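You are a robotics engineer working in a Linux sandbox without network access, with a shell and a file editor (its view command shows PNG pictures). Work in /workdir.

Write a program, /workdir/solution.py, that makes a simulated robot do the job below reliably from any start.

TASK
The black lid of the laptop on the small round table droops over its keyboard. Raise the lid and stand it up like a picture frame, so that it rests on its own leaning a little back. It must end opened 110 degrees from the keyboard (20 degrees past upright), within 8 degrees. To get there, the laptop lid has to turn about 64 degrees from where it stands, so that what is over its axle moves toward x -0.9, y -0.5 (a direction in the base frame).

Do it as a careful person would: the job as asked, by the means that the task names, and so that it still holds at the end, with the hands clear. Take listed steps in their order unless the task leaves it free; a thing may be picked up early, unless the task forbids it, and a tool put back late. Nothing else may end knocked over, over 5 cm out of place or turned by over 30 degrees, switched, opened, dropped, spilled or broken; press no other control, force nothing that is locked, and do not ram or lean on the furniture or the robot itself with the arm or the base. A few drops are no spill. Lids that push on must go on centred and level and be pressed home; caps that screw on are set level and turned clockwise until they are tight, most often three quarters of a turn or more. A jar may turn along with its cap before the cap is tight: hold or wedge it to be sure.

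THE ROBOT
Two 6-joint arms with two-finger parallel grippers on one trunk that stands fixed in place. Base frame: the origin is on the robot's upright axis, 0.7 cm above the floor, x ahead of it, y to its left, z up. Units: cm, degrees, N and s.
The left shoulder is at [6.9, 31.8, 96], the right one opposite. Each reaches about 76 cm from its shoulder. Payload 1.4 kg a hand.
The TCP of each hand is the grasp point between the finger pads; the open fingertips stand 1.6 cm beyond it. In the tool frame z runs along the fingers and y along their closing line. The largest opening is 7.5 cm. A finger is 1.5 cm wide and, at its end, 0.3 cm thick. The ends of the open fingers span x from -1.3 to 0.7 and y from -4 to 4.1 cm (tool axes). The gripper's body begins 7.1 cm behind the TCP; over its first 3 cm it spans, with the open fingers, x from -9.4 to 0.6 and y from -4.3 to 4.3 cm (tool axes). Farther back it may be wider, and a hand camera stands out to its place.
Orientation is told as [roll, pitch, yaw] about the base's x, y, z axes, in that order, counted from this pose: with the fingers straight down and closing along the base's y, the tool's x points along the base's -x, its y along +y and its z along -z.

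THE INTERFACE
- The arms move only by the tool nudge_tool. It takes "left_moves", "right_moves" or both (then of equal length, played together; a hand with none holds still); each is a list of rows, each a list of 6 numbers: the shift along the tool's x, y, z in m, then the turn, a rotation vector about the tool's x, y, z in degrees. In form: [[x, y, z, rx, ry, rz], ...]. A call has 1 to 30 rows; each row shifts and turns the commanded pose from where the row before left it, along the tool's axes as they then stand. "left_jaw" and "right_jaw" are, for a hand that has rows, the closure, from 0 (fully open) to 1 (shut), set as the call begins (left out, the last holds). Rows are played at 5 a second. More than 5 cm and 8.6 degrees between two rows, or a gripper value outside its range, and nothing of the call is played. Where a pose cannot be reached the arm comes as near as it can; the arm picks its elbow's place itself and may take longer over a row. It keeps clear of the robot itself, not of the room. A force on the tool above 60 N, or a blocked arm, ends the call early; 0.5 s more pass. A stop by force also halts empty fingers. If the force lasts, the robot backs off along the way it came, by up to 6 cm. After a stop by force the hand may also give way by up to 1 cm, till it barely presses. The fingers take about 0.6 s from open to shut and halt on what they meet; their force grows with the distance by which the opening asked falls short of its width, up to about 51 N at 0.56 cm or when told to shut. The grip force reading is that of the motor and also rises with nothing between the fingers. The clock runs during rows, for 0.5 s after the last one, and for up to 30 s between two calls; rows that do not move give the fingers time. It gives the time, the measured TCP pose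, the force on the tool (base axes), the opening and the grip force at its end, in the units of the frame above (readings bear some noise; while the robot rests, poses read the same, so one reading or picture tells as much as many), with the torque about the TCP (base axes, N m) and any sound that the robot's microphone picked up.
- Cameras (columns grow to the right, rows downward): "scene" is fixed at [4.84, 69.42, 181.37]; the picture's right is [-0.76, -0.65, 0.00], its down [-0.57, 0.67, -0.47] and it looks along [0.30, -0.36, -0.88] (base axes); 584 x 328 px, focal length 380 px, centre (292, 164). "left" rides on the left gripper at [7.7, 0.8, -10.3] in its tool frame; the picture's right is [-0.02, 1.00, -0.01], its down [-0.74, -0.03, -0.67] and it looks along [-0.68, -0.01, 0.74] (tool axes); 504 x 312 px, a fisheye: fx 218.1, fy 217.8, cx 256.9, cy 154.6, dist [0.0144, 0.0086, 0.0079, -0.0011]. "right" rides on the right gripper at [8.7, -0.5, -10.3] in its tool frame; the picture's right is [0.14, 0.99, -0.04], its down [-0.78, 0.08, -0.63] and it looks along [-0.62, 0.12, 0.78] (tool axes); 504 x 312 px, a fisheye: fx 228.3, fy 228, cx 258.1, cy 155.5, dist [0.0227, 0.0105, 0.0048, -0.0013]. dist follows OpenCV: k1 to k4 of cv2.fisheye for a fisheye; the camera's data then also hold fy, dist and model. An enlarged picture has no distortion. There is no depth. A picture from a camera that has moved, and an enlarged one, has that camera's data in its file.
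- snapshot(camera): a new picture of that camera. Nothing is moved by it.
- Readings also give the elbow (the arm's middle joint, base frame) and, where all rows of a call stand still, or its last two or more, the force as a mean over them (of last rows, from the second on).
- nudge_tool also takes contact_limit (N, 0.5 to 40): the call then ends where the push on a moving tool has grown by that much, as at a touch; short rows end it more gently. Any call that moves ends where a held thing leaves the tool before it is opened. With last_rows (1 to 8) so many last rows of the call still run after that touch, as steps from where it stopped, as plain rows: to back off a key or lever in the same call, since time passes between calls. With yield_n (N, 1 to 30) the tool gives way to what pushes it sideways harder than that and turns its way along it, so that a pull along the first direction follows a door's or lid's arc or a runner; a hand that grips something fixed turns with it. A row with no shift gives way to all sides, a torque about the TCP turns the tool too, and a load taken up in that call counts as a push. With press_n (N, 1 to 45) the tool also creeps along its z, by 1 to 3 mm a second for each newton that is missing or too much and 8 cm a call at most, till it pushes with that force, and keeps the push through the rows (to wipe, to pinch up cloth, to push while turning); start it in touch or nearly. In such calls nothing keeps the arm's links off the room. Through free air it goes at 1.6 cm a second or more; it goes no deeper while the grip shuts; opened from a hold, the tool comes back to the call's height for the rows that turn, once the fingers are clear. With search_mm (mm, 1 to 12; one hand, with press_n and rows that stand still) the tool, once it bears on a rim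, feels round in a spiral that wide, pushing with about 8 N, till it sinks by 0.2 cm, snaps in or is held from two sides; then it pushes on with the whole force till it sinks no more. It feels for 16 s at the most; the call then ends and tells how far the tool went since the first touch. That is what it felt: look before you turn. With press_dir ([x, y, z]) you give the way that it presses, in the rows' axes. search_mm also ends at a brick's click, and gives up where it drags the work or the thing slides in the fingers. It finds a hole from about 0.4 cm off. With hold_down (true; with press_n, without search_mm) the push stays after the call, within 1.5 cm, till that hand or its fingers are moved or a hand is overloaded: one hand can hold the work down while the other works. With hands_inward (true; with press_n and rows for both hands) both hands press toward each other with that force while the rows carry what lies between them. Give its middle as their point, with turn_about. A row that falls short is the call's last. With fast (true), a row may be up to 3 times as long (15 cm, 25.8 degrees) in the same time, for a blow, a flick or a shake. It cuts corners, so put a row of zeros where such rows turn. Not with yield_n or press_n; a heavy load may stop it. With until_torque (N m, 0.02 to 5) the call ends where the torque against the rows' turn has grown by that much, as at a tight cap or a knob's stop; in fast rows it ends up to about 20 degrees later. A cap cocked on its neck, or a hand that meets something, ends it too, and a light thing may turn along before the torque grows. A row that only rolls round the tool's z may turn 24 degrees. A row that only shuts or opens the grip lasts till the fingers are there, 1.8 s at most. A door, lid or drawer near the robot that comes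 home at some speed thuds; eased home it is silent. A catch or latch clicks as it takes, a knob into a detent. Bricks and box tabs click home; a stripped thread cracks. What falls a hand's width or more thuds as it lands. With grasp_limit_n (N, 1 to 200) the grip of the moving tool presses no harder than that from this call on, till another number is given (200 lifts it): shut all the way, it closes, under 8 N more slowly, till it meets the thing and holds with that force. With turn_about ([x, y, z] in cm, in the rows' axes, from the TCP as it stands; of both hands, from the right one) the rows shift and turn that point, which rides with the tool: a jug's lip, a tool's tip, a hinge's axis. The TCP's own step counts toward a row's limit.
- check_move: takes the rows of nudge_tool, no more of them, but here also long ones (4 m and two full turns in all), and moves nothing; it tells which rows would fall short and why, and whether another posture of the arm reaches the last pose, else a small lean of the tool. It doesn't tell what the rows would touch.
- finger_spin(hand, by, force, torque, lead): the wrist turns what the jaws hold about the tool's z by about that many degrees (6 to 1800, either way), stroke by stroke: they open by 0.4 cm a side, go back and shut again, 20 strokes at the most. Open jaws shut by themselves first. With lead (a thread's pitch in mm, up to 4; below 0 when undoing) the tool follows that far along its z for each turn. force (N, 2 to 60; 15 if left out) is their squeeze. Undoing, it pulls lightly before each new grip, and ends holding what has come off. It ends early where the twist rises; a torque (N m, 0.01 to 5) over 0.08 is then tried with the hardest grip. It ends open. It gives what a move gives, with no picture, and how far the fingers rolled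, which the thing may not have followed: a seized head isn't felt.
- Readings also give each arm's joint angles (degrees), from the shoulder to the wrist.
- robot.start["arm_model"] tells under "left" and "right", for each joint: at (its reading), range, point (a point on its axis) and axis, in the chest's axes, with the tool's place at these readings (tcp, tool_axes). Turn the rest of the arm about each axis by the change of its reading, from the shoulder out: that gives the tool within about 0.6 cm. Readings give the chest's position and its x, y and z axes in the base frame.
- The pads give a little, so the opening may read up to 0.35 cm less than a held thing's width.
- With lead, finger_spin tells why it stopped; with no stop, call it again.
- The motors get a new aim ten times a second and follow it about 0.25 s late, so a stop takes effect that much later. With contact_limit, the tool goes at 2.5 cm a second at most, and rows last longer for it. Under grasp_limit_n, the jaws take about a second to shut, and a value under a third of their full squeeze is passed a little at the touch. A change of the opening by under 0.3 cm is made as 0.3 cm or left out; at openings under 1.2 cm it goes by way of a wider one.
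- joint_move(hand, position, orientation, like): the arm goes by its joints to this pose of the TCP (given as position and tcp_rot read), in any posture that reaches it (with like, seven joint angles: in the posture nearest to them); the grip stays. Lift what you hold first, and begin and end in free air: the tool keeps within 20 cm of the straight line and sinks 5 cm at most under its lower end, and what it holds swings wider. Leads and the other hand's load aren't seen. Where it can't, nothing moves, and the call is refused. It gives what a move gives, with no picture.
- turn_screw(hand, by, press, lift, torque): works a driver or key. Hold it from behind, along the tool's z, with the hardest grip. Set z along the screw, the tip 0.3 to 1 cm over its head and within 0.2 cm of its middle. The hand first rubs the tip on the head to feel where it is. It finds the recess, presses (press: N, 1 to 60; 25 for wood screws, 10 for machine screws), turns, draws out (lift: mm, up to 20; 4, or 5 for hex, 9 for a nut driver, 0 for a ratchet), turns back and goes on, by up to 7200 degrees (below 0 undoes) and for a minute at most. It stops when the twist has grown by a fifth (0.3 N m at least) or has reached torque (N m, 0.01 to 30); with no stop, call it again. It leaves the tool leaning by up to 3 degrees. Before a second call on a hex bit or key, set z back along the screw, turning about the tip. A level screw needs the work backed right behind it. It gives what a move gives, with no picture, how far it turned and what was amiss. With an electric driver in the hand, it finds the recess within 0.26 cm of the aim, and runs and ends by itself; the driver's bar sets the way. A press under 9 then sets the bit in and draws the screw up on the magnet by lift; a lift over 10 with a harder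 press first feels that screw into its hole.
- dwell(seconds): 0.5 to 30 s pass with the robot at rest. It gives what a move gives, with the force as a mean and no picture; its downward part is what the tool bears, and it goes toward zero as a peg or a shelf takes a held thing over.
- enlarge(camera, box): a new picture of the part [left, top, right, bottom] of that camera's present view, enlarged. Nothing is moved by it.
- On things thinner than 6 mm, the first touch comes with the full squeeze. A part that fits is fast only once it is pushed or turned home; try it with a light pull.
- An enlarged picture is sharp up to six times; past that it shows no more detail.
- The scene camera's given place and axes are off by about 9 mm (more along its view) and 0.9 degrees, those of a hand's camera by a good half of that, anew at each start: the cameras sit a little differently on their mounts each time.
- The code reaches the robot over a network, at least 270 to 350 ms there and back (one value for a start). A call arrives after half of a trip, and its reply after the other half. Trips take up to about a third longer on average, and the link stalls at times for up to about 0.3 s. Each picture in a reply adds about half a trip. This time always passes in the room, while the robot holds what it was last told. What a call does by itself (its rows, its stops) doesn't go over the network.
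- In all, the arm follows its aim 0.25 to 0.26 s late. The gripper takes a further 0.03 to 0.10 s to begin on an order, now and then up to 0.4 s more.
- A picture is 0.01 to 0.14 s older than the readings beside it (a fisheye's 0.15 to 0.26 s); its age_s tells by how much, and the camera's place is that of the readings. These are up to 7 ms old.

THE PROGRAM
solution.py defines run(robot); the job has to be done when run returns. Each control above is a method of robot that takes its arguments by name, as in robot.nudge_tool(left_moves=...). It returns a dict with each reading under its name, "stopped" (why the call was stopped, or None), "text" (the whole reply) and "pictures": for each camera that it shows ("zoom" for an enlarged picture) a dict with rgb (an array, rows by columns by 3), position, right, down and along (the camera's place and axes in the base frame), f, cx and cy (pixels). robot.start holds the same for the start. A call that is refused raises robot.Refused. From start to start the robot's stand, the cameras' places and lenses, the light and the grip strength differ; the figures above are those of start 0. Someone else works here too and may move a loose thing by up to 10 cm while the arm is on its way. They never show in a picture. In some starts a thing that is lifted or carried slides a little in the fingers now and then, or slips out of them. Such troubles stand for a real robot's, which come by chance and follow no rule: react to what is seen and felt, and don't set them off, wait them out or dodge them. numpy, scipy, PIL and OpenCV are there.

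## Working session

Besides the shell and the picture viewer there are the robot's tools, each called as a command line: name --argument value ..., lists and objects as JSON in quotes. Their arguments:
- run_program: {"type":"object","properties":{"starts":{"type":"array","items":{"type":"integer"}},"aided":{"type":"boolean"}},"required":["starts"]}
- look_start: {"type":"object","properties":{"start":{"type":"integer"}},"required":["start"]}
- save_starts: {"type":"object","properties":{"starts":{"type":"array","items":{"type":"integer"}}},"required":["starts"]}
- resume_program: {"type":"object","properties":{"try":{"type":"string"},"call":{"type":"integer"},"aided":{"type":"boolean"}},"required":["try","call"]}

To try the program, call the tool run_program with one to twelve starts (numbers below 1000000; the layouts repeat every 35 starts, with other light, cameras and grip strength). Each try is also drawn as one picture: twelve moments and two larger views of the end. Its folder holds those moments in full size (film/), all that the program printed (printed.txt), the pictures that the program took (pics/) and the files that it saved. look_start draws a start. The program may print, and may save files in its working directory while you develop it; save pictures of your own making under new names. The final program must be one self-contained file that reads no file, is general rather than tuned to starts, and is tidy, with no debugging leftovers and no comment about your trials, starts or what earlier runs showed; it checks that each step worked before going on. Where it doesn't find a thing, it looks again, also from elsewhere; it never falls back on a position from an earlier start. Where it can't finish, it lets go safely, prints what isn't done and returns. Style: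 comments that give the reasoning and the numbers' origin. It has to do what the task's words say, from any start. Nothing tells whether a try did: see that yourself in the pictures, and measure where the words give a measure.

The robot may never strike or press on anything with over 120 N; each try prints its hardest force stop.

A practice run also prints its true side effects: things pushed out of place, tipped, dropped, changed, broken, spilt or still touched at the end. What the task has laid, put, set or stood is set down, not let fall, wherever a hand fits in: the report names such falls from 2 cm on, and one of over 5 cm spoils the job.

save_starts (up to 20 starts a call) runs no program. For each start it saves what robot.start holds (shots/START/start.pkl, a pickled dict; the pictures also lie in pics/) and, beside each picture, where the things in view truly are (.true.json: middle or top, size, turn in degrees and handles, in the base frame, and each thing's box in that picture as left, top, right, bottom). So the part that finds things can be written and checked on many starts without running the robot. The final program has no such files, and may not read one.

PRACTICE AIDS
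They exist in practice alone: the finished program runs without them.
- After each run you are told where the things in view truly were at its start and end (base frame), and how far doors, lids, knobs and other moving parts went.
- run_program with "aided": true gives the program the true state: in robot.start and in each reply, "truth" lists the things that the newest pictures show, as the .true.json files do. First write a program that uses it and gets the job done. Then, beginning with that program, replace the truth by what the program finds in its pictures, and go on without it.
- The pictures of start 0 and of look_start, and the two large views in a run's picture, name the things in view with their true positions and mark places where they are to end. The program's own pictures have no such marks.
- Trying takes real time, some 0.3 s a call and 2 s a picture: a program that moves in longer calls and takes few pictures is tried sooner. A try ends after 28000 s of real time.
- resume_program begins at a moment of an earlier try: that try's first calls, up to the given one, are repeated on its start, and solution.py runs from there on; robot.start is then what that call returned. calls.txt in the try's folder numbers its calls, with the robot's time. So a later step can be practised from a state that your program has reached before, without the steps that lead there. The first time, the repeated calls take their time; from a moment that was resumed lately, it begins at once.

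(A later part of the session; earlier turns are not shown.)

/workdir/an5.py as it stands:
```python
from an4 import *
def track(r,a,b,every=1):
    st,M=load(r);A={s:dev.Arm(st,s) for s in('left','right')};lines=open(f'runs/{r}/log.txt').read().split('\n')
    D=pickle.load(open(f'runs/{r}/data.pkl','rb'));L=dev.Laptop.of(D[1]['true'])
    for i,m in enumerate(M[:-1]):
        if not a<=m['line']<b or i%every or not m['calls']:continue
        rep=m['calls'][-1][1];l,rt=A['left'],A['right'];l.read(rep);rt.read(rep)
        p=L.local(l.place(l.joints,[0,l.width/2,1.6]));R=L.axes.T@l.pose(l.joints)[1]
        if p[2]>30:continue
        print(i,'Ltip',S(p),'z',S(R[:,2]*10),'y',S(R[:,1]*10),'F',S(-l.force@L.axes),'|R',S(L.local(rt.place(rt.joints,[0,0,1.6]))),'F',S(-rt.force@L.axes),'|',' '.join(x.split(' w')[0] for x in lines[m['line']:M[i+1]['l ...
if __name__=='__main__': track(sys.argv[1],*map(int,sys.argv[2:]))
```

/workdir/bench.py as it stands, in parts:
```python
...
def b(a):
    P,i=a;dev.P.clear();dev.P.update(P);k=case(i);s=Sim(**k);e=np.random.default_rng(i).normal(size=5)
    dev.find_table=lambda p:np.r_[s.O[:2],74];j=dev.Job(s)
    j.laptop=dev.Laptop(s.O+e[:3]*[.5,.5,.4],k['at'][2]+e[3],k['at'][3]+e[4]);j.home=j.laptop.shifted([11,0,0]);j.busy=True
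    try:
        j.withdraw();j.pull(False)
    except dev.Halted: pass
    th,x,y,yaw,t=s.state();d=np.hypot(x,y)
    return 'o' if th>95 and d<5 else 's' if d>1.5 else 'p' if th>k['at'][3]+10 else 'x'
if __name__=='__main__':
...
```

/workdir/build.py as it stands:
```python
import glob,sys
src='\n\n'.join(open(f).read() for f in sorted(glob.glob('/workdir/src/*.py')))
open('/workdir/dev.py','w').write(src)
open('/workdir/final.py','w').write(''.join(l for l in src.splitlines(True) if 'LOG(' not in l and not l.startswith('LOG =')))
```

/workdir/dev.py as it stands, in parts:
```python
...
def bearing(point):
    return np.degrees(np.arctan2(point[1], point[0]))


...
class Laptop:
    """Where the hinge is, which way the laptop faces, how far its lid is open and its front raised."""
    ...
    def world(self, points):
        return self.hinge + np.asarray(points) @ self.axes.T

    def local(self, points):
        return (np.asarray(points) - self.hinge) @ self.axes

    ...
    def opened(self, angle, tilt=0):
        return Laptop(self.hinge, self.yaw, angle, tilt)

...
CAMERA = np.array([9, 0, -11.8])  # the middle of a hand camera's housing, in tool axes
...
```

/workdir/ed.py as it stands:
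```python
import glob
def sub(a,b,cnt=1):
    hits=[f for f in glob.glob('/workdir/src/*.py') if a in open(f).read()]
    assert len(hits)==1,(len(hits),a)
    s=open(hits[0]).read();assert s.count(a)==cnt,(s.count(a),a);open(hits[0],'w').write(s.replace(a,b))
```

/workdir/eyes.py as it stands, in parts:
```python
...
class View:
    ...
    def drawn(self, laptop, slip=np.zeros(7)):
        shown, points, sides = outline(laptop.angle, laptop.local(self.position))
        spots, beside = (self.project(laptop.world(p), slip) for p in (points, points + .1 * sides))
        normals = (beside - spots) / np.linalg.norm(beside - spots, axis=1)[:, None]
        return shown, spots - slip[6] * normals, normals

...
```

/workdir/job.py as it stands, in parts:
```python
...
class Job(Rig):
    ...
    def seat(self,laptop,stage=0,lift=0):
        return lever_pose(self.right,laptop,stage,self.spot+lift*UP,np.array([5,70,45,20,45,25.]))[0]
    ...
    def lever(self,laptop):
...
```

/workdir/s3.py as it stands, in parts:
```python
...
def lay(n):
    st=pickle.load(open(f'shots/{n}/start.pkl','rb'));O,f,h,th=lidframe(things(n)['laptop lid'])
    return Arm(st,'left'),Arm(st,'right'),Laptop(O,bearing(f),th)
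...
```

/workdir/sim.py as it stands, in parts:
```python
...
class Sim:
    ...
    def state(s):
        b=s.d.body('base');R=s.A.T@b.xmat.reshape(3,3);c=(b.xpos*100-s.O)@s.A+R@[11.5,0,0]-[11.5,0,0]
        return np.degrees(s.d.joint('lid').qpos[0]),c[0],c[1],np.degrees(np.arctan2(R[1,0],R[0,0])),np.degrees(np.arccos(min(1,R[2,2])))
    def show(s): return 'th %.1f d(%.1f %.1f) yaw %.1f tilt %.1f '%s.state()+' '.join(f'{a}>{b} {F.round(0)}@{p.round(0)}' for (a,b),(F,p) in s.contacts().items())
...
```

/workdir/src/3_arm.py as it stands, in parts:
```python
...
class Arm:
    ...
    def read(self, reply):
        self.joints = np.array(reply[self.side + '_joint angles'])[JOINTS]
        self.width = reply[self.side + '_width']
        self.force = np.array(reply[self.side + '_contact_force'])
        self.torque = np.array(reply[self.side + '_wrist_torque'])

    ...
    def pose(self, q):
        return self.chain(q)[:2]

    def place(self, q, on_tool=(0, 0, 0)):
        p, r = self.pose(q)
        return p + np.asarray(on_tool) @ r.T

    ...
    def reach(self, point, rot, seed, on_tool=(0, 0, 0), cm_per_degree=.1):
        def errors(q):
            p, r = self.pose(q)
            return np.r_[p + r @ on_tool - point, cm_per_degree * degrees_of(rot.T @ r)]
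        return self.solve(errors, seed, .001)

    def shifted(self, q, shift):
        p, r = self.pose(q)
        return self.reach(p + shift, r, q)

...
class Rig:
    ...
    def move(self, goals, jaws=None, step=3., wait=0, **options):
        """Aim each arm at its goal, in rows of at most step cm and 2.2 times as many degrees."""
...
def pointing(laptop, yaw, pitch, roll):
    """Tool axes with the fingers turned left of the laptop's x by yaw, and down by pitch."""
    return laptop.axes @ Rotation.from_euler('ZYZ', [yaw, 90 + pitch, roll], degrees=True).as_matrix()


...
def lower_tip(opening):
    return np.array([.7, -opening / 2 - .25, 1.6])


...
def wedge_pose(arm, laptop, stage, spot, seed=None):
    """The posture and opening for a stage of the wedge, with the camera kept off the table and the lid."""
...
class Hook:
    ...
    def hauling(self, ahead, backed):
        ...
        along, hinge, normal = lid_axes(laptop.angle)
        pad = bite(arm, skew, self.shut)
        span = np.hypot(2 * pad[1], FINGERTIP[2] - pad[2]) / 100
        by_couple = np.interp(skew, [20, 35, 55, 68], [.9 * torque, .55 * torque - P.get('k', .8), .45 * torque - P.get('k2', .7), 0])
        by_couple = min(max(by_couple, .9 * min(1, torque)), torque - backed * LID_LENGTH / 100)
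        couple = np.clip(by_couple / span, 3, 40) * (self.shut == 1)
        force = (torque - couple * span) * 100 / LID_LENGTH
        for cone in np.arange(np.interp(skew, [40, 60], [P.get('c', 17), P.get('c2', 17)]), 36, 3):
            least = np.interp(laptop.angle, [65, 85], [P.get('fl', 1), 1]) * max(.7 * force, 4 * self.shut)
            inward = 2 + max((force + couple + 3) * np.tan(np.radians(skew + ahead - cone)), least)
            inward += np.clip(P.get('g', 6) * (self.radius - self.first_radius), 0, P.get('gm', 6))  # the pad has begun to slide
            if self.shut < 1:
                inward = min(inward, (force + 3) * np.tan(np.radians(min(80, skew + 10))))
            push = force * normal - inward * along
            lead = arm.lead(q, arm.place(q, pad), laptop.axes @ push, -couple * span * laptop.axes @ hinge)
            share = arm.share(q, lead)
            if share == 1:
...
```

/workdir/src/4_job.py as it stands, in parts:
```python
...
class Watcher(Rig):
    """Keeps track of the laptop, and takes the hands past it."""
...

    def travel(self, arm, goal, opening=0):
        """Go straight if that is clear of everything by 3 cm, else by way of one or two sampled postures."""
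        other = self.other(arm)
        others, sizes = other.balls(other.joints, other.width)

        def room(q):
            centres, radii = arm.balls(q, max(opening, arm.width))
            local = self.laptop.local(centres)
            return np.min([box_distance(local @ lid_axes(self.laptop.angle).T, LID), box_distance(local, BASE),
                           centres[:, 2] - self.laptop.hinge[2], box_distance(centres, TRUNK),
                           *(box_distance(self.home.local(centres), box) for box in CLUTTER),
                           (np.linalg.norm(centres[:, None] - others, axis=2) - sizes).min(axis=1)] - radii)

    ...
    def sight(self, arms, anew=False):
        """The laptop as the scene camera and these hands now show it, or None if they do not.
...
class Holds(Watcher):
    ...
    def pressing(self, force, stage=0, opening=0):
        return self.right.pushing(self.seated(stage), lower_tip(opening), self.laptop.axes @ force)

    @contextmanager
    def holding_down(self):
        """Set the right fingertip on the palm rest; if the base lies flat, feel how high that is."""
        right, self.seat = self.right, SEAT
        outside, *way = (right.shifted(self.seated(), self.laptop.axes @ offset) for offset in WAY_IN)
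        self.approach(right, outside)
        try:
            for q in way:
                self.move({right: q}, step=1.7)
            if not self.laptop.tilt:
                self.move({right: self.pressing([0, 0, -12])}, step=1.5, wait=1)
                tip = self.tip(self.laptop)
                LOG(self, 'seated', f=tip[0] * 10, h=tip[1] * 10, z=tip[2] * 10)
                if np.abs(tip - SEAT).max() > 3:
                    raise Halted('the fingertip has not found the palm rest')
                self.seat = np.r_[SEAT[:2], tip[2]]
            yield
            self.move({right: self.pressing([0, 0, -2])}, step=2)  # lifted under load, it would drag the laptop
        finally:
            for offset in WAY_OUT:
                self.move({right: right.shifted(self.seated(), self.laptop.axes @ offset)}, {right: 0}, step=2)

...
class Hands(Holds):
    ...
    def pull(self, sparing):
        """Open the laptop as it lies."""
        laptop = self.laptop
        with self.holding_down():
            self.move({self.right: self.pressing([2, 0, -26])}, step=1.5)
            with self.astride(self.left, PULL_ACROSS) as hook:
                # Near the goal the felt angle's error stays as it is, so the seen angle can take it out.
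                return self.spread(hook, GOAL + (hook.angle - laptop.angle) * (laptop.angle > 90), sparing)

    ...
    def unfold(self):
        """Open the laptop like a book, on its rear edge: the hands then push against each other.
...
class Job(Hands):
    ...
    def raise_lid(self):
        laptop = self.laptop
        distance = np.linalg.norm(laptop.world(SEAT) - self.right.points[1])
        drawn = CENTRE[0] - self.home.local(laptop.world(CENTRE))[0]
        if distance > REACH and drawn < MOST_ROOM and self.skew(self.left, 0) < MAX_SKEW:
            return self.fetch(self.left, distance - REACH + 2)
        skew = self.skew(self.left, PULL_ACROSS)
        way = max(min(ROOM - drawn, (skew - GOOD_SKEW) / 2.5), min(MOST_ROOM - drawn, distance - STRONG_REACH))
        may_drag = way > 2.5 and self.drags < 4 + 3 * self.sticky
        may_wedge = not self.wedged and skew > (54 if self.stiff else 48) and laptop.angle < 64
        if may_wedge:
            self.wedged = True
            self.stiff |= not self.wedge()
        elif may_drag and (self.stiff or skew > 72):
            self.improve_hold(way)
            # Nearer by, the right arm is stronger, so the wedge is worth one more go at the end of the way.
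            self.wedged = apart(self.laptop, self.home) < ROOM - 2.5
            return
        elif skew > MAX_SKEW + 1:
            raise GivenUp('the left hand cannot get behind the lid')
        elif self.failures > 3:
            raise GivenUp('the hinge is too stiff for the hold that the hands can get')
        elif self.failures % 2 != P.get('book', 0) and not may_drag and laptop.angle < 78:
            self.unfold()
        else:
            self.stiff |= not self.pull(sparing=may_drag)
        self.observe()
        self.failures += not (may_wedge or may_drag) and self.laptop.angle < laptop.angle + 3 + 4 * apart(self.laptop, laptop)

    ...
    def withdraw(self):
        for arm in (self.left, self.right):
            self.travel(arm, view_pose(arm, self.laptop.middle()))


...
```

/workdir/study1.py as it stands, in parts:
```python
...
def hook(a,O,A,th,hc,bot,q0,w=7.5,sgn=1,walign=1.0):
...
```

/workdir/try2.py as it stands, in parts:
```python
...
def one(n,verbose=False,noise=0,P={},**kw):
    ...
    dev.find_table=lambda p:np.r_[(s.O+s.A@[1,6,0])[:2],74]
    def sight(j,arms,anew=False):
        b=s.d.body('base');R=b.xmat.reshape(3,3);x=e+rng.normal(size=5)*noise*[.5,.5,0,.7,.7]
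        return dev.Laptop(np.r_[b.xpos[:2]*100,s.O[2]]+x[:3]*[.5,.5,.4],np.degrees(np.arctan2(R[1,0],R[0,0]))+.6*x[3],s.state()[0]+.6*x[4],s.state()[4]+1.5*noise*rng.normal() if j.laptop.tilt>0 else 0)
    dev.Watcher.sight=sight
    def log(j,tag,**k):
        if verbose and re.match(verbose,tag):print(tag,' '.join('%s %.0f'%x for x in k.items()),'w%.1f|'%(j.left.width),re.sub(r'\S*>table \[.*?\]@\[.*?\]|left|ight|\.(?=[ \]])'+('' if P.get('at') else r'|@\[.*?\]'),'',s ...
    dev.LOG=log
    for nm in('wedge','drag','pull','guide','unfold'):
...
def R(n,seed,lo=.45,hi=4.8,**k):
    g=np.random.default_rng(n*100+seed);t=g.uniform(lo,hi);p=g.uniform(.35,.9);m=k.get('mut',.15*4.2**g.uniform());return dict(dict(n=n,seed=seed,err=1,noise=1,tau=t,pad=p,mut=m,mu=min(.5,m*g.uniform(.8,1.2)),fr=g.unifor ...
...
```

```bash
cd /workdir && for s in 45 58; do n=$(grep -n '^pull' runs/039_start$s/log.txt | head -1 | cut -d: -f1); python an5.py 039_start$s $((n-1)) $((n+16)) | sed 's/ z [-0-9 ]* y [-0-9 ]* F/ F/; s/pull j4 [0-9]*//; s/sh 100//' | awk 'NR>4' | head -14| cut -c1-120; echo; done
```

```text
113 Ltip 0 -8 15 F -5 -4 -2 |R 4 -12 -2 F 7 1 -30 |  s 50 T 19  est 62 r 216 f 3 h -8 
114 Ltip -1 -8 15 F -8 -4 -1 |R 4 -12 -2 F 4 -1 -28 |  s 48 T 20  est 63 r 213 f 8 h -8 
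115 Ltip -2 -7 15 F -18 3 -5 |R 5 -12 -2 F 6 1 -28 |  s 47 T 22  est 66 r 210 f 10 h -9
116 Ltip -4 -7 16 F -17 3 -7 |R 5 -12 -2 F 4 1 -29 |  s 44 T 22  est 70 r 209 f 13 h -9
117 Ltip -4 -7 16 F -15 1 -7 |R 5 -12 -2 F 4 0 -28 |  s 40 T 20  est 72 r 210 f 14 h -9
118 Ltip -4 -7 16 F -16 2 -6 |R 5 -12 -2 F 3 1 -27 |  s 38 T 23  est 73 r 209 f 15 h -9
119 Ltip -5 -7 16 F -15 1 -8 |R 5 -12 -2 F 5 0 -28 |  s 38 T 27  est 74 r 209 f 16 h -9
120 Ltip -5 -7 16 F -15 1 -9 |R 5 -12 -2 F 5 -1 -28 |  s 36 T 30  est 76 r 208 f 19 h -9
121 Ltip -6 -7 16 F -16 1 -9 |R 5 -12 -2 F 5 1 -27 |  s 34 T 32  est 77 r 207 f 20 h -1
122 Ltip -11 -7 16 F -1 -1 -9 |R 6 -13 -3 F 5 -1 -28 |  s 33 T 35  est 91 r 198 f 29 h -1
123 Ltip -11 -7 16 F 2 -3 -0 |R 6 -13 -3 F 6 -1 -27 | 
124 Ltip -9 -7 17 F 3 -3 2 |R 6 -13 -3 F 5 -1 -28 | 
125 Ltip -11 -7 26 F -3 3 -1 |R 6 -13 -3 F 5 0 -27 | off 
126 Ltip -11 -7 26 F -4 3 -2 |R 6 -12 -2 F -7 -3 2 | 

92 Ltip 1 -9 14 F -15 2 -4 |R 5 -13 -1 F 7 1 -27 |  s 49 T 19  est 58 r 222 f 18 h -1
93 Ltip 0 -8 14 F -11 -3 -3 |R 6 -13 -1 F 4 0 -27 |  s 48 T 23  est 61 r 217 f 29 h -1
94 Ltip -1 -8 14 F -9 -4 -2 |R 6 -14 -1 F 5 0 -25 |  s 46 T 24  est 63 r 214 f 36 h -1
95 Ltip -3 -8 15 F -15 1 -6 |R 7 -14 -1 F 4 0 -25 |  s 44 T 24  est 67 r 216 f 42 h -1
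96 Ltip -3 -8 15 F -11 -3 -7 |R 7 -14 -1 F 4 0 -25 |  s 41 T 24  est 68 r 216 f 43 h -1
97 Ltip -6 -8 15 F -1 -6 -10 |R 8 -15 -3 F -2 0 -22 |  s 40 T 27  est 77 r 206 f 51 h -2
98 Ltip -7 -7 16 F 3 -2 -2 |R 8 -15 -3 F -2 0 -22 | 
99 Ltip -5 -8 17 F 4 -4 2 |R 8 -15 -3 F -1 -1 -22 | 
100 Ltip -6 -7 25 F -6 5 -2 |R 8 -15 -3 F 0 -1 -21 | off 
101 Ltip -6 -7 25 F -2 2 1 |R 3 -12 -1 F -8 -1 4 | 
102 Ltip -6 -7 25 F -2 1 0 |R 3 -12 2 F -1 0 4 | 
106 Ltip -7 -6 25 F 9 -7 6 |R 3 -12 1 F -3 0 3 | 
107 Ltip -5 -8 18 F -1 0 -2 |R 3 -12 1 F -3 0 2 | 
108 Ltip -5 -9 15 F 1 -2 -1 |R 3 -12 1 F -2 0 3 | 
```

```bash
cd /workdir && cat > e11.py <<'E'
from ed import sub
sub("[P.get('c', 17), P.get('c2', 17)]","[28, P.get('c2', 17)]")
sub("np.clip(P.get('g', 6) * (self.radius - self.first_radius), 0, P.get('gm', 6))","np.clip(8 * (self.radius - self.first_radius), 0, 12)")
sub("hook.torque > P.get('st', 2) and hook.skew < 52 and hook.angle < P.get('sa', 85):","hook.skew < P.get('sk', 52) and hook.torque > .5:")
sub("P.get('k', .8), .45 * torque - P.get('k2', .7)",".8, .45 * torque - .7")
sub("(.1 if tilt else .25) * press","(.1 if tilt else P.get('fw', .25)) * press")
E
python e11.py; time python bench.py "[{},dict(fl=0),dict(sk=58),dict(c2=24),dict(c2=24,sk=58),dict(fw=.4)]"
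```

```text
{} 45 ooooooooooooooooooso soooosossooososssooo oooooososooopsxoopoo
{'fl': 0} 47 ooooooooooooooooooso soooosossooososssooo oooooososooopsoooooo
{'sk': 58} 48 ooooooooooooooooooso soooososxooosossoooo oooooososooopoxooooo
{'c2': 24} 45 ooooooooooooooooooso soooosossooososssooo oooooososooopsxoopoo
{'c2': 24, 'sk': 58} 48 ooooooooooooooooooso soooososxooosossoooo oooooososooopoxooooo
{'fw': 0.4} 44 ooooooooooooooooooso soooosossoossosssooo oooooososooopsxoopoo
real	8m14.172s
user	15m17.672s
sys	0m0.462s
```

```bash
cd /workdir && cat > e12.py <<'E'
from ed import sub
sub("[28, P.get('c2', 17)]","[28, 17]")
sub("P.get('sk', 52)","56")
sub("P.get('fw', .25)",".25")
sub("[P.get('fl', 1), 1]","[0, 1]")
sub('''    def holding_down(self):
        """Set the right fingertip on the palm rest; if the base lies flat, feel how high that is."""
        right, self.seat = self.right, SEAT
''','''    def holding_down(self, far=False):
        """Set the right fingertip on the palm rest; if the base lies flat, feel how high that is.

        Once the laptop has been drawn from under the cable, it can bear further out, on a longer lever.
        """
        right, self.seat = self.right, SEAT + [2.5 * (far and self.drawn() > 8), 0, 0]
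''')
sub("if np.abs(tip - SEAT).max() > 3:","if np.any(np.abs(tip - self.seat) > [4.5, 3, 3]):")
sub("self.seat = np.r_[SEAT[:2], tip[2]]","self.seat[2] = tip[2]")
sub('''    def travel(self, arm''','''    def drawn(self):
        """How far the laptop is from its own place, toward the robot."""
        return CENTRE[0] - self.home.local(self.laptop.world(CENTRE))[0]

    def travel(self, arm''')
sub('''        drawn = CENTRE[0] - self.home.local(laptop.world(CENTRE))[0]
''','''        drawn = self.drawn()
''')
sub('''        with self.holding_down():
            self.move({self.right: self.pressing([2, 0, -26])}''','''        with self.holding_down(far=True):
            self.move({self.right: self.pressing([2, 0, -26])}''')
sub('''                with self.holding_down():
                    self.spread''','''                with self.holding_down(far=True):
                    self.spread''')
s=open('bench.py').read()
s=s.replace("j.withdraw();j.pull(False)","j.withdraw();j.unfold() if P.get('book') else j.pull(False)")
s=s.replace("    try:\n","""    def sight(j,arms,anew=False):
        b=s.d.body('base');R=b.xmat.reshape(3,3);x=e+np.random.default_rng(i+5).normal(size=5)*[.7,.7,0,.7,.7]
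        return dev.Laptop(np.r_[b.xpos[:2]*100,s.O[2]]+x[:3]*[.5,.5,.4],np.degrees(np.arctan2(R[1,0],R[0,0]))+x[3],s.state()[0]+x[4],s.state()[4]+x[0])
    dev.Watcher.sight=sight
    if P.get('v'): dev.LOG=lambda j,tag,**k:print(tag,' '.join('%s %.0f'%x for x in k.items()),'w%.1f|'%(j.left.width),re.sub(r'\\S*>table \\[.*?\\]@\\[.*?\\]|left|ight|\\.(?=[ \\]])|@\\[.*?\\]','',s.show()).replace('  ',' ').replace('  ',' ').replace('[ ','['))
    try:
""")
s=s.replace("    return 'o' if","""    if P.get('book'):
        bad=' '.join(f'{k[0]}>{k[1]}:{v:.0f}'.replace('left','L').replace('right','R') for k,v in sorted(s.hits.items(),key=lambda x:-x[1]) if v>4 and(k[1] not in('lid','base','table') or not k[0][-2:] in('f0','f1','te','or')))[:70]
        if bad or not(102<th<116 and d<5) or s.maxtilt>50: print(i,k['n'],'th0 %.0f t%.1f p%.2f m%.2f'%(k['at'][3],k['tau'],k['pad'],k['mut']),'%.0f(%.0f %.0f)%.0f'%s.state()[:4],'tilt %.0f'%s.maxtilt,bad,flush=True)
    return 'o' if""")
open('bench.py','w').write(s)
E
python e12.py; time python bench.py "[dict(book=1)]" "[i for i in range(75) if i%3==1 or i%9==0]"
```

```text
0 19 th0 47 t2.0 p0.80 m0.16 104(-1 -0)2 tilt 49 Rcam>table:9 Rcam>base:5
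16 17 th0 59 t3.0 p0.69 m0.17 59(-11 3)14 tilt 5 
18 19 th0 47 t2.2 p0.88 m0.22 110(0 -2)-3 tilt 50 Rcam>table:10
9 7 th0 46 t3.6 p0.74 m0.36 92(1 -0)-1 tilt 47 Rcam>base:7
22 24 th0 57 t3.8 p0.60 m0.17 107(-1 -0)-2 tilt 42 Llink3>Rplate:12 Lplate>Rplate:6
34 1 th0 63 t3.8 p0.62 m0.21 62(-5 -1)-2 tilt 13 
25 12 th0 55 t3.0 p0.35 m0.20 53(-1 -0)-1 tilt 26 
27 0 th0 46 t2.7 p0.86 m0.18 106(3 -0)-1 tilt 49 Rcam>table:7
36 7 th0 46 t2.8 p0.73 m0.54 105(0 0)1 tilt 47 Rcam>base:8
28 18 th0 63 t2.1 p0.38 m0.45 88(0 1)2 tilt 32 Rcam>table:10
31 17 th0 56 t3.3 p0.72 m0.39 56(-5 -0)-10 tilt 11 
40 17 th0 61 t2.2 p0.73 m0.58 61(-1 -0)-3 tilt 8 
43 12 th0 55 t4.3 p0.67 m0.15 110(1 -0)1 tilt 52 
45 19 th0 47 t3.7 p0.63 m0.45 92(1 -1)-2 tilt 47 
63 7 th0 46 t3.1 p0.46 m0.20 76(-7 -2)-26 tilt 45 Rcam>table:24 Rcam>base:8
54 7 th0 46 t3.2 p0.40 m0.17 102(-2 1)2 tilt 49 Rcam>lid:9
64 12 th0 60 t2.9 p0.82 m0.16 114(3 2)8 tilt 53 
67 24 th0 56 t2.8 p0.68 m0.31 57(-7 -3)-29 tilt 44 
72 19 th0 47 t2.2 p0.74 m0.21 108(-0 -0)-0 tilt 48 Rcam>table:9 Rcam>base:7
73 24 th0 58 t4.8 p0.47 m0.22 64(-7 -3)-32 tilt 43 
{'book': 1} 23 opoooposo ooooosooxpssosoooooooosos 
real	1m26.995s
user	2m34.542s
sys	0m0.182s
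```

```bash
cd /workdir && for i in 16 40; do python bench.py "[dict(book=1,v=1)]" "[$i]" | cut -c1-150 | head -14; done
```

```text
straddled skew 47 est 61 r 222 w7.5| th 58.9 d(-0.8 -0.3) yaw -1.9 tilt 0.0 f0>lid [-2 -0 -2]
rear s 43 T 6 est 59 r 224 w7.5| th 58.7 d(-0.6 0.8) yaw 1.7 tilt 0.0 f0>lid [-5 -0 -1] rf0>lid [3 1 -2] rf1>lid [0 0 -0]
rear s 45 T 10 est 59 r 224 w7.5| th 58.6 d(-0.9 0.9) yaw 2.6 tilt 0.0 f0>lid [-9 -2 -2] rf0>lid [1 0 -1] rf1>lid [4 1 -3]
rear s 45 T 15 est 60 r 221 w7.5| th 58.6 d(-1.8 1.6) yaw 6.1 tilt 0.0 f0>lid [-9 -1 -4] rf1>lid [7 2 -5]
rear s 44 T 19 est 60 r 219 w7.5| th 58.6 d(-2.8 2.1) yaw 9.8 tilt 0.0 f0>lid [-10 -3 -2] rf1>lid [8 2 -6]
rear s 43 T 22 est 62 r 217 w7.5| th 58.6 d(-4.2 2.8) yaw 14.7 tilt 0.1 f0>lid [-10 -2 -2] rf1>lid [9 2 -7]
rear s 43 T 24 est 63 r 224 w7.5| th 58.6 d(-4.2 2.8) yaw 14.7 tilt 0.2 f0>lid [-11 -3 -2] rf1>lid [12 3 -9]
rear s 41 T 25 est 65 r 224 w7.5| th 58.6 d(-4.3 2.9) yaw 15.2 tilt 1.4 f0>lid [-12 -3 -3] rf1>lid [13 4 -10]
rear s 39 T 25 est 66 r 225 w7.5| th 58.6 d(-4.3 3.0) yaw 15.6 tilt 2.7 f0>lid [-13 -2 -4] rf0>lid [4 2 -3] rf1>lid [9 2 -5]
rear s 38 T 26 est 67 r 226 w7.5| th 58.7 d(-4.4 3.0) yaw 15.8 tilt 3.0 f0>lid [-13 -3 -4] rf0>lid [6 3 -4] rf1>lid [8 2 -5]
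rear s 37 T 27 est 67 r 226 w7.5| th 58.7 d(-4.4 3.0) yaw 16.0 tilt 3.2 f0>lid [-14 -3 -4] rf0>lid [7 3 -5] rf1>lid [6 2 -4]
rear s 37 T 27 est 67 r 226 w7.5| th 58.7 d(-4.5 3.1) yaw 16.1 tilt 3.3 f0>lid [-14 -3 -4] rf0>lid [8 3 -5] rf1>lid [6 2 -3]
rear s 37 T 27 est 68 r 226 w7.5| th 58.7 d(-4.5 3.1) yaw 16.1 tilt 3.3 f0>lid [-14 -3 -4] rf0>lid [8 4 -5] rf1>lid [6 1 -3]
rear s 37 T 27 est 68 r 226 w7.5| th 58.7 d(-4.5 3.1) yaw 16.2 tilt 3.4 f0>lid [-14 -3 -5] rf0>lid [8 4 -5] rf1>lid [6 1 -3]
straddled skew 48 est 60 r 219 w7.5| th 61.2 d(-0.0 -0.0) yaw -0.0 tilt 0.0 f0>lid [-3 -1 -2]
rear s 45 T 5 est 60 r 219 w7.5| th 61.2 d(0.0 0.0) yaw -0.0 tilt 0.0 f0>lid [-5 2 0] rf0>lid [2 3 -4] rf1>lid [10 5 -9]
rear s 44 T 10 est 60 r 219 w7.5| th 61.2 d(0.0 0.0) yaw -0.0 tilt 0.0 f0>lid [-8 2 0] rf0>lid [3 3 -4] rf1>lid [9 4 -9]
rear s 44 T 15 est 60 r 219 w7.5| th 61.3 d(-0.0 0.0) yaw 0.0 tilt 0.0 f0>lid [-12 2 1] rf0>lid [2 3 -4] rf1>lid [12 4 -10]
rear s 44 T 20 est 60 r 219 w7.5| th 61.3 d(-0.0 0.0) yaw 0.1 tilt 0.0 f0>lid [-13 1 0] rf0>lid [3 1 -4] rf1>lid [14 5 -11]
rear s 44 T 25 est 60 r 219 w7.5| th 61.2 d(-0.0 0.1) yaw 0.2 tilt 0.2 f0>lid [-16 2 -1] rf0>lid [6 1 -5] rf1>lid [14 5 -11]
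rear s 44 T 27 est 60 r 218 w7.5| th 61.2 d(-0.1 0.1) yaw 0.3 tilt 0.3 f0>lid [-16 1 -0] rf0>lid [7 1 -6] rf1>lid [14 4 -11]
rear s 44 T 27 est 60 r 218 w7.5| th 61.2 d(-0.1 0.1) yaw 0.4 tilt 0.5 f0>lid [-16 1 -0] rf0>lid [7 2 -7] rf1>lid [14 4 -11]
rear s 44 T 27 est 60 r 218 w7.5| th 61.2 d(-0.1 0.1) yaw 0.5 tilt 0.5 f0>lid [-16 1 0] rf0>lid [7 2 -7] rf1>lid [14 4 -11]
rear s 44 T 27 est 60 r 218 w7.5| th 61.2 d(-0.1 0.1) yaw 0.5 tilt 0.6 f0>lid [-16 1 0] rf0>lid [7 3 -7] rf1>lid [15 4 -11]
rear s 44 T 27 est 60 r 218 w7.5| th 61.2 d(-0.1 0.2) yaw 0.6 tilt 0.6 f0>lid [-16 1 0] rf0>lid [7 3 -7] rf1>lid [14 4 -11]
rear s 44 T 27 est 60 r 218 w7.5| th 61.1 d(-0.2 0.2) yaw 0.6 tilt 0.6 f0>lid [-16 1 0] rf0>lid [7 3 -7] rf1>lid [14 4 -11]
rear s 44 T 27 est 60 r 218 w7.5| th 61.1 d(-0.2 0.2) yaw 0.7 tilt 0.7 f0>lid [-16 1 0] rf0>lid [7 3 -7] rf1>lid [14 4 -11]
rear s 43 T 27 est 60 r 218 w7.5| th 61.1 d(-0.2 0.2) yaw 0.7 tilt 0.7 f0>lid [-16 1 0] rf0>lid [7 3 -7] rf1>lid [14 4 -11]
```

```bash
cd /workdir && cat > e13.py <<'E'
from ed import sub
sub('''    yaw, pitch, wrist = (-20, 33, [-30, 97, -85]) if arm.side == 'left' else (48, 25, [-50, 65, 75])
    seed = [arm.mirror * bearing(point - arm.points[0]), 60, 90, *wrist]
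    return arm.reach(point, pointing(laptop, yaw, pitch, 90), seed, FINGERTIP, cm_per_degree=.02)
''','''    rot = pointing(laptop, -20, 33, 90) if arm.side == 'left' else pointing(laptop, 40, 25, -90)
    seed = [arm.mirror * bearing(point - arm.points[0]), 60, 90, -30, 97, -85]
    return arm.reach(point, rot, seed, FINGERTIP, cm_per_degree=.02)
''')
sub("return [3, PULL_ACROSS, off]","return [2, PULL_ACROSS, off]")
sub("back the lid 3 cm above","back the lid 2 cm above")
E
python e13.py; python bench.py "[dict(book=1)]" "[16,34,25,31,40,22,28,67,73,9,63]"; python bench.py "[dict(book=1,v=1)]" "[67]" | cut -c1-170 | awk 'NR>8' | head -30
```

```text
16 17 th0 59 t3.0 p0.69 m0.17 106(3 1)0 tilt 50 Lplate>Rf1_2:17 Lplate>Rplate:14
25 12 th0 55 t3.0 p0.35 m0.20 111(-0 -1)-6 tilt 54 Rlink3>Lplate:12
34 1 th0 63 t3.8 p0.62 m0.21 114(6 1)4 tilt 51 Rlink3>Lplate:12
31 17 th0 56 t3.3 p0.72 m0.39 112(2 1)4 tilt 43 Lplate>Rplate:19
40 17 th0 61 t2.2 p0.73 m0.58 110(4 2)3 tilt 43 Rlink3>lid:34
22 24 th0 57 t3.8 p0.60 m0.17 56(-1 2)-29 tilt 1 Lplate>Rplate:25 Rlink3>Lplate:17
67 24 th0 56 t2.8 p0.68 m0.31 111(2 0)-3 tilt 55 Lplate>Rplate:46 Rlink3>Lmotor:28 Rplate>Lf1_3:24 Rplate>Lf1_2:17 Rlin
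73 24 th0 58 t4.8 p0.47 m0.22 109(5 -1)-3 tilt 45 Rlink3>Lplate:28 Rplate>Lf1_3:19 Lplate>Rplate:11
63 7 th0 46 t3.1 p0.46 m0.20 104(-0 -1)-6 tilt 45 Rcam>base:11 Lplate>Rplate:10 Rcam>table:10
9 7 th0 46 t3.6 p0.74 m0.36 103(-1 -1)-2 tilt 46 Rcam>base:6
{'book': 1} 9 oo osooosooo 
rear s 30 T 18 est 71 r 217 w7.5| th 56.2 d(-1.9 1.6) yaw -7.8 tilt 7.9 f0>lid [-9 -1 -0] rf0>lid [12 -1 -6]
rear s 28 T 18 est 74 r 218 w6.3| th 56.2 d(-2.1 1.6) yaw -7.9 tilt 10.6 f0>lid [-10 -1 -2] rf0>lid [12 -2 -6]
rear s 26 T 18 est 77 r 218 w4.9| th 56.2 d(-2.3 1.7) yaw -7.9 tilt 13.7 f0>lid [-10 -1 -4] rf0>lid [13 -2 -5]
rear s 23 T 16 est 81 r 212 w3.5| th 56.2 d(-2.6 1.7) yaw -8.1 tilt 18.5 f0>lid [-9 -0 -4] rf0>lid [5 -1 -1] rf1>lid [9 -1 -3]
rear s 22 T 11 est 93 r 206 w0.5| th 56.2 d(-2.6 2.9) yaw -0.4 tilt 37.4 f0>lid [-30 1 -4] f1>lid [32 -0 0] rf1>lid [1 -0 0]
rear est 95 r 204 w0.5| th 56.4 d(-1.6 0.4) yaw -2.6 tilt 41.7 f0>lid [-35 3 -4] f1>lid [34 -0 6]
pull s 9 T 8 N 2 est 97 a 43 r 204 f 170 h -103 w0.5| th 56.4 d(-2.0 0.5) yaw -2.5 tilt 43.8 f0>lid [-28 -2 -7] f1>lid [26 2 5] rf1>base [4 2 -3]
pull s 10 T 10 N 5 est 95 a 41 r 206 f 172 h -104 w0.9| th 56.4 d(-1.7 0.5) yaw -2.5 tilt 41.8 f0>lid [-11 1 -3] f1>lid [5 -0 1] rf1>base [5 -1 -4]
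pull s 9 T 12 N 8 est 94 a 39 r 206 f 172 h -105 w1.1| th 56.4 d(-1.6 0.5) yaw -2.5 tilt 41.0 f0>lid [-11 -0 -4] f1>lid [4 1 1] rf1>base [6 -2 -6]
pull s 9 T 15 N 9 est 94 a 39 r 207 f 172 h -105 w1.1| th 56.4 d(-1.5 0.5) yaw -2.5 tilt 40.7 f0>lid [-13 0 -6] f1>lid [4 0 1] rf1>base [7 -2 -7]
pull s 10 T 19 N 11 est 94 a 39 r 207 f 172 h -105 w1.1| th 56.4 d(-1.5 0.5) yaw -2.6 tilt 40.6 f0>lid [-13 -1 -5] f1>lid [4 1 0] rf1>base [7 -2 -7]
pull s 10 T 17 N 12 est 96 a 38 r 205 f 173 h -106 w0.8| th 59.6 d(-1.4 0.4) yaw -2.6 tilt 40.0 f0>lid [-18 2 -10] f1>lid [9 -1 3] rf1>base [9 -3 -8]
pull s 9 T 19 N 15 est 96 a 33 r 206 f 175 h -106 w0.9| th 63.9 d(-0.7 0.4) yaw -2.6 tilt 35.1 f0>lid [-14 -1 -5] f1>lid [5 2 -0] rf1>base [7 -4 -9]
pull s 9 T 19 N 17 est 98 a 28 r 206 f 177 h -107 w0.6| th 71.4 d(-0.1 0.4) yaw -2.6 tilt 30.2 f0>lid [-15 -2 -7] f1>lid [6 2 -0] rf1>base [6 -4 -10]
pull s 7 T 20 N 20 est 98 a 16 r 207 f 182 h -117 w0.6| th 84.8 d(1.2 0.3) yaw -2.7 tilt 17.9 f0>lid [-15 -1 -7] f1>lid [5 2 1] rf1>base [4 -4 -11]
pull s 6 T 20 N 22 est 102 a 17 r 206 f 179 h -112 w0.5| th 86.0 d(0.8 0.4) yaw -2.0 tilt 19.5 f0>lid [-40 1 -13] f1>lid [37 -2 10] rf1>base [1 1 -4]
pull s 6 T 21 N 25 est 102 a -1 r 207 f 178 h -129 w0.5| th 106.4 d(1.6 0.1) yaw -3.1 tilt 0.0 f0>lid [-42 2 -15] f1>lid [35 -1 10] rf1>base [2 -2 -15]
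pull s 5 T 22 N 27 est 105 a -1 r 206 f 178 h -127 w0.5| th 109.2 d(1.6 0.1) yaw -3.1 tilt 0.0 f0>lid [-45 2 -18] f1>lid [40 -1 14] rf1>base [4 6 -28]
pull s 6 T 23 N 29 est 107 a -1 r 206 f 178 h -127 w0.5| th 111.1 d(1.6 0.1) yaw -3.0 tilt 0.0 f0>lid [-44 3 -19] f1>lid [39 -2 16] rf1>base [3 5 -30]
off  w7.5| th 111.1 d(1.6 0.1) yaw -3.1 tilt 0.0 
67 24 th0 56 t2.8 p0.68 m0.31 111(2 0)-3 tilt 55 Lplate>Rplate:46 Rlink3>Lmotor:28 Rplate>Lf1_3:24 Rplate>Lf1_2:17 Rlin
{'book': 1, 'v': 1} 1  o 
```

```bash
cd /workdir && python - <<'E'
s=open('bench.py').read()
s=s.replace("    try:\n","""    if P.get('h'):
        import inspect
        def mv(j,goals,*a,old=dev.Rig.move,**kw):
            s.hits={};q0={x:x.aim for x in goals};old(j,goals,*a,**kw);h={k:round(v) for k,v in s.hits.items() if v>4 and(k[1] not in('lid','base','table') or not k[0][-2:] in('f0','f1','te','or'))}
            if h: print([f.function for f in inspect.stack()[1:3]],h,[(x.side,q0[x].round(),q.round(),x.joints.round(),j.laptop.local(x.place(q0[x])).round(),j.laptop.local(x.place(q)).round()) for x,q in goals.items()][-1])
        dev.Rig.move=mv
    try:
""")
open('bench.py','w').write(s)
E
for i in 67 40 63; do python bench.py "[dict(book=1,h=1)]" "[$i]" | sed 's/array//g; s/\.,/,/g; s/  */ /g'| cut -c1-330 | head -4; done
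```

```text
['travel', 'rear'] {('rightlink3', 'leftplate'): 11} ('right', ([ 21, 3, 79, 58, 100, -50.]), ([ 27, 38, 132, -4, 142, -64.]), ([ 26, 37, 131, -4, 142, -64.]), ([ 9, -24, 38.]), ([ 5, -33, 5.]))
['travel', 'observe'] {('rightplate', 'leftf1_2'): 12} ('right', ([ 71, 41, 148, -59, 134, -64.]), ([ 48, 11, 125, 21, 129, -30.]), ([ 50, 12, 127, 24, 125, -33.]), ([-5, -9, 9.]), ([ 8, -18, 13.]))
['travel', 'observe'] {('rightplate', 'leftf1_2'): 17, ('rightplate', 'leftf1_3'): 24, ('rightlink3', 'leftmotor'): 28, ('leftplate', 'rightplate'): 20} ('right', ([ 48, 11, 125, 21, 129, -30.]), ([ 35, -4, 107, 49, 122, -46.]), ([ 37, 0, 113, 61, 117, -51.]), ([ 8, -18, 13.]), ([ 19, -25, 22.]))
['travel', 'observe'] {('leftplate', 'rightplate'): 46, ('rightplate', 'leftf1_3'): 16} ('right', ([ 35, -4, 107, 49, 122, -46.]), ([ 26, -4, 76, 64, 102, -52.]), ([ 27, -4, 77, 63, 103, -52.]), ([ 19, -25, 22.]), ([ 29, -24, 31.]))
{'book': 1, 'h': 1} 1 o 
['travel', 'observe'] {('rightlink3', 'lid'): 34} ('right', ([ 21, 21, 148, 5, 119, -60.]), ([ 7, -0, 118, 37, 124, -59.]), ([ 8, 1, 118, 37, 123, -60.]), ([ -3, -28, 3.]), ([ 15, -32, 17.]))
{'book': 1, 'h': 1} 1 o 
['travel', 'observe'] {('leftplate', 'rightplate'): 10} ('right', ([ 68, 44, 135, -64, 90, -90.]), ([ 45, 8, 93, 38, 93, -72.]), ([ 45, 8, 94, 37, 93, -72.]), ([-4, -9, 10.]), ([ 17, -29, 24.]))
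['haul', 'spread'] {('rightcam', 'table'): 10} ('right', ([35, 92, 27, 8, 55, 14.]), ([36, 99, 29, 9, 60, 28.]), ([37, 91, 25, -2, 54, 33.]), ([ 12, -18, -7.]), ([ 6, -18, -14.]))
['haul', 'spread'] {('rightcam', 'table'): 8, ('rightcam', 'base'): 11} ('right', ([36, 99, 29, 9, 60, 28.]), ([ 38, 101, 28, 14, 63, 44.]), ([37, 93, 25, 0, 57, 46.]), ([ 10, -18, -12.]), ([ 7, -16, -14.]))
```

```bash
cd /workdir && cat > e14.py <<'E'
from ed import sub
sub('''- sizes).min(axis=1)] - radii)''','''- sizes - 1.5).min(axis=1)] - radii, axis=1)''')
sub("return all(room(q) > need for q in","return all(np.all(room(q) > need) for q in")
sub("need = min(3, room(start) - .3, room(goal) - .3)","need = np.minimum(3, np.minimum(room(start), room(goal)) - .3)")
E
python e14.py; cat > s8.py <<'E'
import build
from s3 import *
np.set_printoptions(precision=1)
for n,d in((7,17),(7,20),(34,0),(34,11),(21,11)):
    l,r,H=lay(n);L=H.shifted([-d,-.15*d,0])
    for f,t in((14.5,0),(17,0),(17,10)):
        T=L.opened(50,t);S_=np.array([f,-11,0]);q=wedge_pose(r,T,0,S_)[0];R=T.axes.T@r.pose(q)[1]
        print(n,d,f,t,q.round(),'tip',T.local(r.place(q,lower_tip(0))),'cam',T.local(r.place(q,CAMERA)).round(),'heel',T.local(r.place(q,[-9.4,-4.3,-7])).round(),'yz %.2f'%R[2,1])
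E
python s8.py | sed 's/\. / /g; s/  */ /g'
```

```text
7 17 14.5 0 [38 92 24 3 53 45.] tip [ 13.6 -11.1 0.1] cam [ -1 -17 2.] heel [ 17 -24 4.] yz 0.83
7 17 17 0 [39 93 24 -1 59 50.] tip [ 15.5 -11.3 0.2] cam [ 0 -15 2.] heel [ 18 -24 4.] yz 0.83
7 17 17 10 [38 91 24 -4 54 42.] tip [ 16.1 -11.2 0.3] cam [ 2 -17 2.] heel [ 20 -24 5.] yz 0.82
7 20 14.5 0 [37 92 24 9 45 39.] tip [ 14.2 -11 0 ] cam [ 1 -19 2.] heel [ 20 -23 4.] yz 0.83
7 20 17 0 [37 92 24 4 51 44.] tip [ 16.3 -11.1 0.1] cam [ 2 -17 2.] heel [ 20 -24 4.] yz 0.83
7 20 17 10 [37 90 24 2 46 36.] tip [ 16.7 -11 0.1] cam [ 3 -19 2.] heel [ 22 -23 4.] yz 0.82
34 0 14.5 0 [ 3 94 24 6 46 40.] tip [ 14.3 -11 0 ] cam [ 1 -19 2.] heel [ 20 -23 4.] yz 0.83
34 0 17 0 [ 4 94 24 2 52 45.] tip [ 16.3 -11.1 0.1] cam [ 2 -18 2.] heel [ 21 -24 4.] yz 0.83
34 0 17 10 [ 3 92 24 0 47 37.] tip [ 16.8 -11 0.1] cam [ 4 -19 2.] heel [ 23 -23 4.] yz 0.83
34 11 14.5 0 [ 3 69 72 -5 37 28.] tip [ 14.5 -11 0 ] cam [ 3 -22 3.] heel [ 23 -21 4.] yz 0.83
34 11 17 0 [ 2 75 60 2 37 28.] tip [ 17 -11 0.] cam [ 6 -22 3.] heel [ 25 -21 4.] yz 0.83
34 11 17 10 [ 3 66 74 -11 39 26.] tip [ 17 -11 -0.] cam [ 6 -22 3.] heel [ 25 -21 4.] yz 0.83
21 11 14.5 0 [ -9 52 104 -13 33 20.] tip [ 14.5 -11 -0 ] cam [ 3 -22 3.] heel [ 23 -21 4.] yz 0.83
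21 11 17 0 [-9 56 95 -8 33 20.] tip [ 17 -11 -0.] cam [ 6 -22 3.] heel [ 25 -21 4.] yz 0.83
21 11 17 10 [ -9 48 105 -19 34 19.] tip [ 17 -11 -0.] cam [ 6 -22 3.] heel [ 25 -21 4.] yz 0.83
```

```bash
cd /workdir && cat > e15.py <<'E'
from ed import sub
sub('''        right, self.seat = self.right, SEAT + [2.5 * (far and self.drawn() > 8), 0, 0]
''','''        further = np.clip(REACH - 1 - self.distance(), 0, 2.5) if far and self.drawn() > 8 else 0
        right, self.seat = self.right, SEAT + [further, 0, 0]
''')
sub('''    def tip(self, laptop):''','''    def distance(self):
        return np.linalg.norm(self.laptop.opened(0).world(SEAT) - self.right.points[1])

    def tip(self, laptop):''')
sub('''        distance = np.linalg.norm(laptop.world(SEAT) - self.right.points[1])
        drawn = self.drawn()
''','''        distance, drawn = self.distance(), self.drawn()
''')
sub('''REACH, STRONG_REACH = 72.5, 66  # from the right shoulder to the seat: there it can press with 19 and 25 N
''','')
sub('''# From the seat: the right hand comes in''','''REACH, STRONG_REACH = 72.5, 66  # from the right shoulder to the seat: there it can press with 19 and 25 N
# From the seat: the right hand comes in''')
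E
python e15.py;  time python bench.py "[dict(book=1)]" "[i for i in range(105) if i%3==1 or i%18==0]"
```

```text
0 19 th0 47 t2.0 p0.80 m0.16 86(-9 0)-1 tilt 47 Rcam>table:12
25 12 th0 55 t3.0 p0.35 m0.20 54(-6 0)-6 tilt 75 Llink3>Rlink2:27 Rlink2>Lmotor:17 lid>table:15 Rlink3>Lf1_3:11
46 12 th0 56 t3.7 p0.86 m0.22 112(-0 0)0 tilt 38 Rcam>table:6
34 1 th0 63 t3.8 p0.62 m0.21 116(4 1)4 tilt 47 
49 1 th0 60 t3.7 p0.71 m0.26 102(2 -0)-2 tilt 49 Rcam>table:15
54 7 th0 46 t3.2 p0.40 m0.17 108(-0 1)3 tilt 50 Rcam>lid:7
64 12 th0 60 t2.9 p0.82 m0.16 112(1 3)8 tilt 52 Rcam>table:5
82 23 th0 63 t4.7 p0.57 m0.21 63(-8 0)1 tilt 41 Rcam>table:10
70 18 th0 62 t4.7 p0.76 m0.24 62(-8 -4)-36 tilt 50 
72 19 th0 47 t2.2 p0.74 m0.21 110(0 -1)-1 tilt 49 Rcam>table:10 Rcam>lid:8
90 9 th0 64 t2.9 p0.73 m0.32 107(0 -0)1 tilt 29 Rcam>table:12
94 1 th0 62 t2.1 p0.53 m0.42 62(-0 -0)-2 tilt 39 
103 17 th0 57 t4.4 p0.82 m0.19 110(3 -1)-5 tilt 50 
{'book': 1} 36 sooooo oooooooosoooooooooooooosooosoooxooo 
real	1m58.962s
user	3m30.658s
sys	0m0.161s
```

```bash
cd /workdir && for i in 94 82 70; do python bench.py "[dict(book=1,v=1)]" "[$i]" | cut -c1-170 | awk '/rear est/{f=1} f' | awk '{a[NR]=$0} /^pull/{l=NR} END{print a[1]; for(i=l-3;i<=l+1;i++)print a[i]; print a[NR-3]}'; echo; done
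```

```text
rear est 102 r 203 w0.5| th 62.9 d(-1.2 0.3) yaw 1.1 tilt 34.6 f0>lid [-34 -0 -5] f1>lid [36 0 5]
pull s 10 T 3 N 30 est 104 a 37 r 202 f 169 h -108 w1.2| th 63.3 d(-1.2 0.5) yaw 3.6 tilt 38.7 f0>lid [-9 1 -5] f1>lid [6 1 3] rf1>base [2 1 -2]
pull s 9 T 6 N 30 est 101 a 38 r 204 f 175 h -99 w1.6| th 63.3 d(-0.9 0.5) yaw 3.6 tilt 36.4 f0>lid [-10 -1 -4] f1>lid [5 2 2] rf1>base [2 -0 -3]
pull s 10 T 3 N 30 est 104 a 37 r 202 f 169 h -108 w1.2| th 63.3 d(-1.2 0.5) yaw 3.6 tilt 38.6 f0>lid [-9 1 -5] f1>lid [6 1 3] rf1>base [2 1 -2]
pull s 9 T 8 N 30 est 99 a 0 r 214 f 165 h -175 w3.0| th 63.5 d(-9.8 -0.2) yaw -3.7 tilt 0.0 f0>lid [-11 1 -0] f1>lid [9 -1 -4]
off  w7.5| th 63.5 d(-7.6 0.1) yaw 1.3 tilt 0.0 
pull s 9 T 8 N 30 est 99 a 0 r 214 f 165 h -175 w3.0| th 63.5 d(-9.8 -0.2) yaw -3.7 tilt 0.0 f0>lid [-11 1 -0] f1>lid [9 -1 -4]

rear est 96 r 208 w1.3| th 61.4 d(-2.2 0.3) yaw 1.5 tilt 32.1 f0>lid [-32 1 -10] f1>lid [36 0 6]
pull s 19 T 32 N 24 est 94 a 31 r 199 f 175 h -108 w1.5| th 61.7 d(0.7 0.5) yaw 3.4 tilt 42.5 f0>lid [-21 2 -12] f1>lid [5 0 6] rf1>base [15 1 -21]
pull s 20 T 34 N 26 est 95 a 31 r 199 f 175 h -108 w1.5| th 61.7 d(0.7 0.5) yaw 3.4 tilt 42.6 f0>lid [-24 2 -15] f1>lid [8 1 10] rf1>base [16 1 -22]
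pull s 20 T 37 N 27 est 95 a 31 r 199 f 175 h -108 w1.5| th 61.7 d(0.7 0.5) yaw 3.4 tilt 42.7 f0>lid [-29 1 -18] f1>lid [13 1 13] rf1>base [17 1 -24]
pull s 20 T 39 N 29 est 95 a 31 r 199 f 175 h -108 w1.5| th 61.8 d(0.7 0.5) yaw 3.4 tilt 42.7 f0>lid [-34 1 -21] f1>lid [18 1 15] rf1>base [18 1 -25]
down s 19 T 0 est 101 r 194 w0.6| th 61.9 d(-0.1 0.5) yaw 3.3 tilt 48.0 f0>lid [-11 1 -4] f1>lid [11 1 4]
down s 14 T 0 est 104 r 192 w0.5| th 61.9 d(-0.5 0.5) yaw 3.2 tilt 50.1 f0>lid [-7 0 -3] f1>lid [7 2 3]
```

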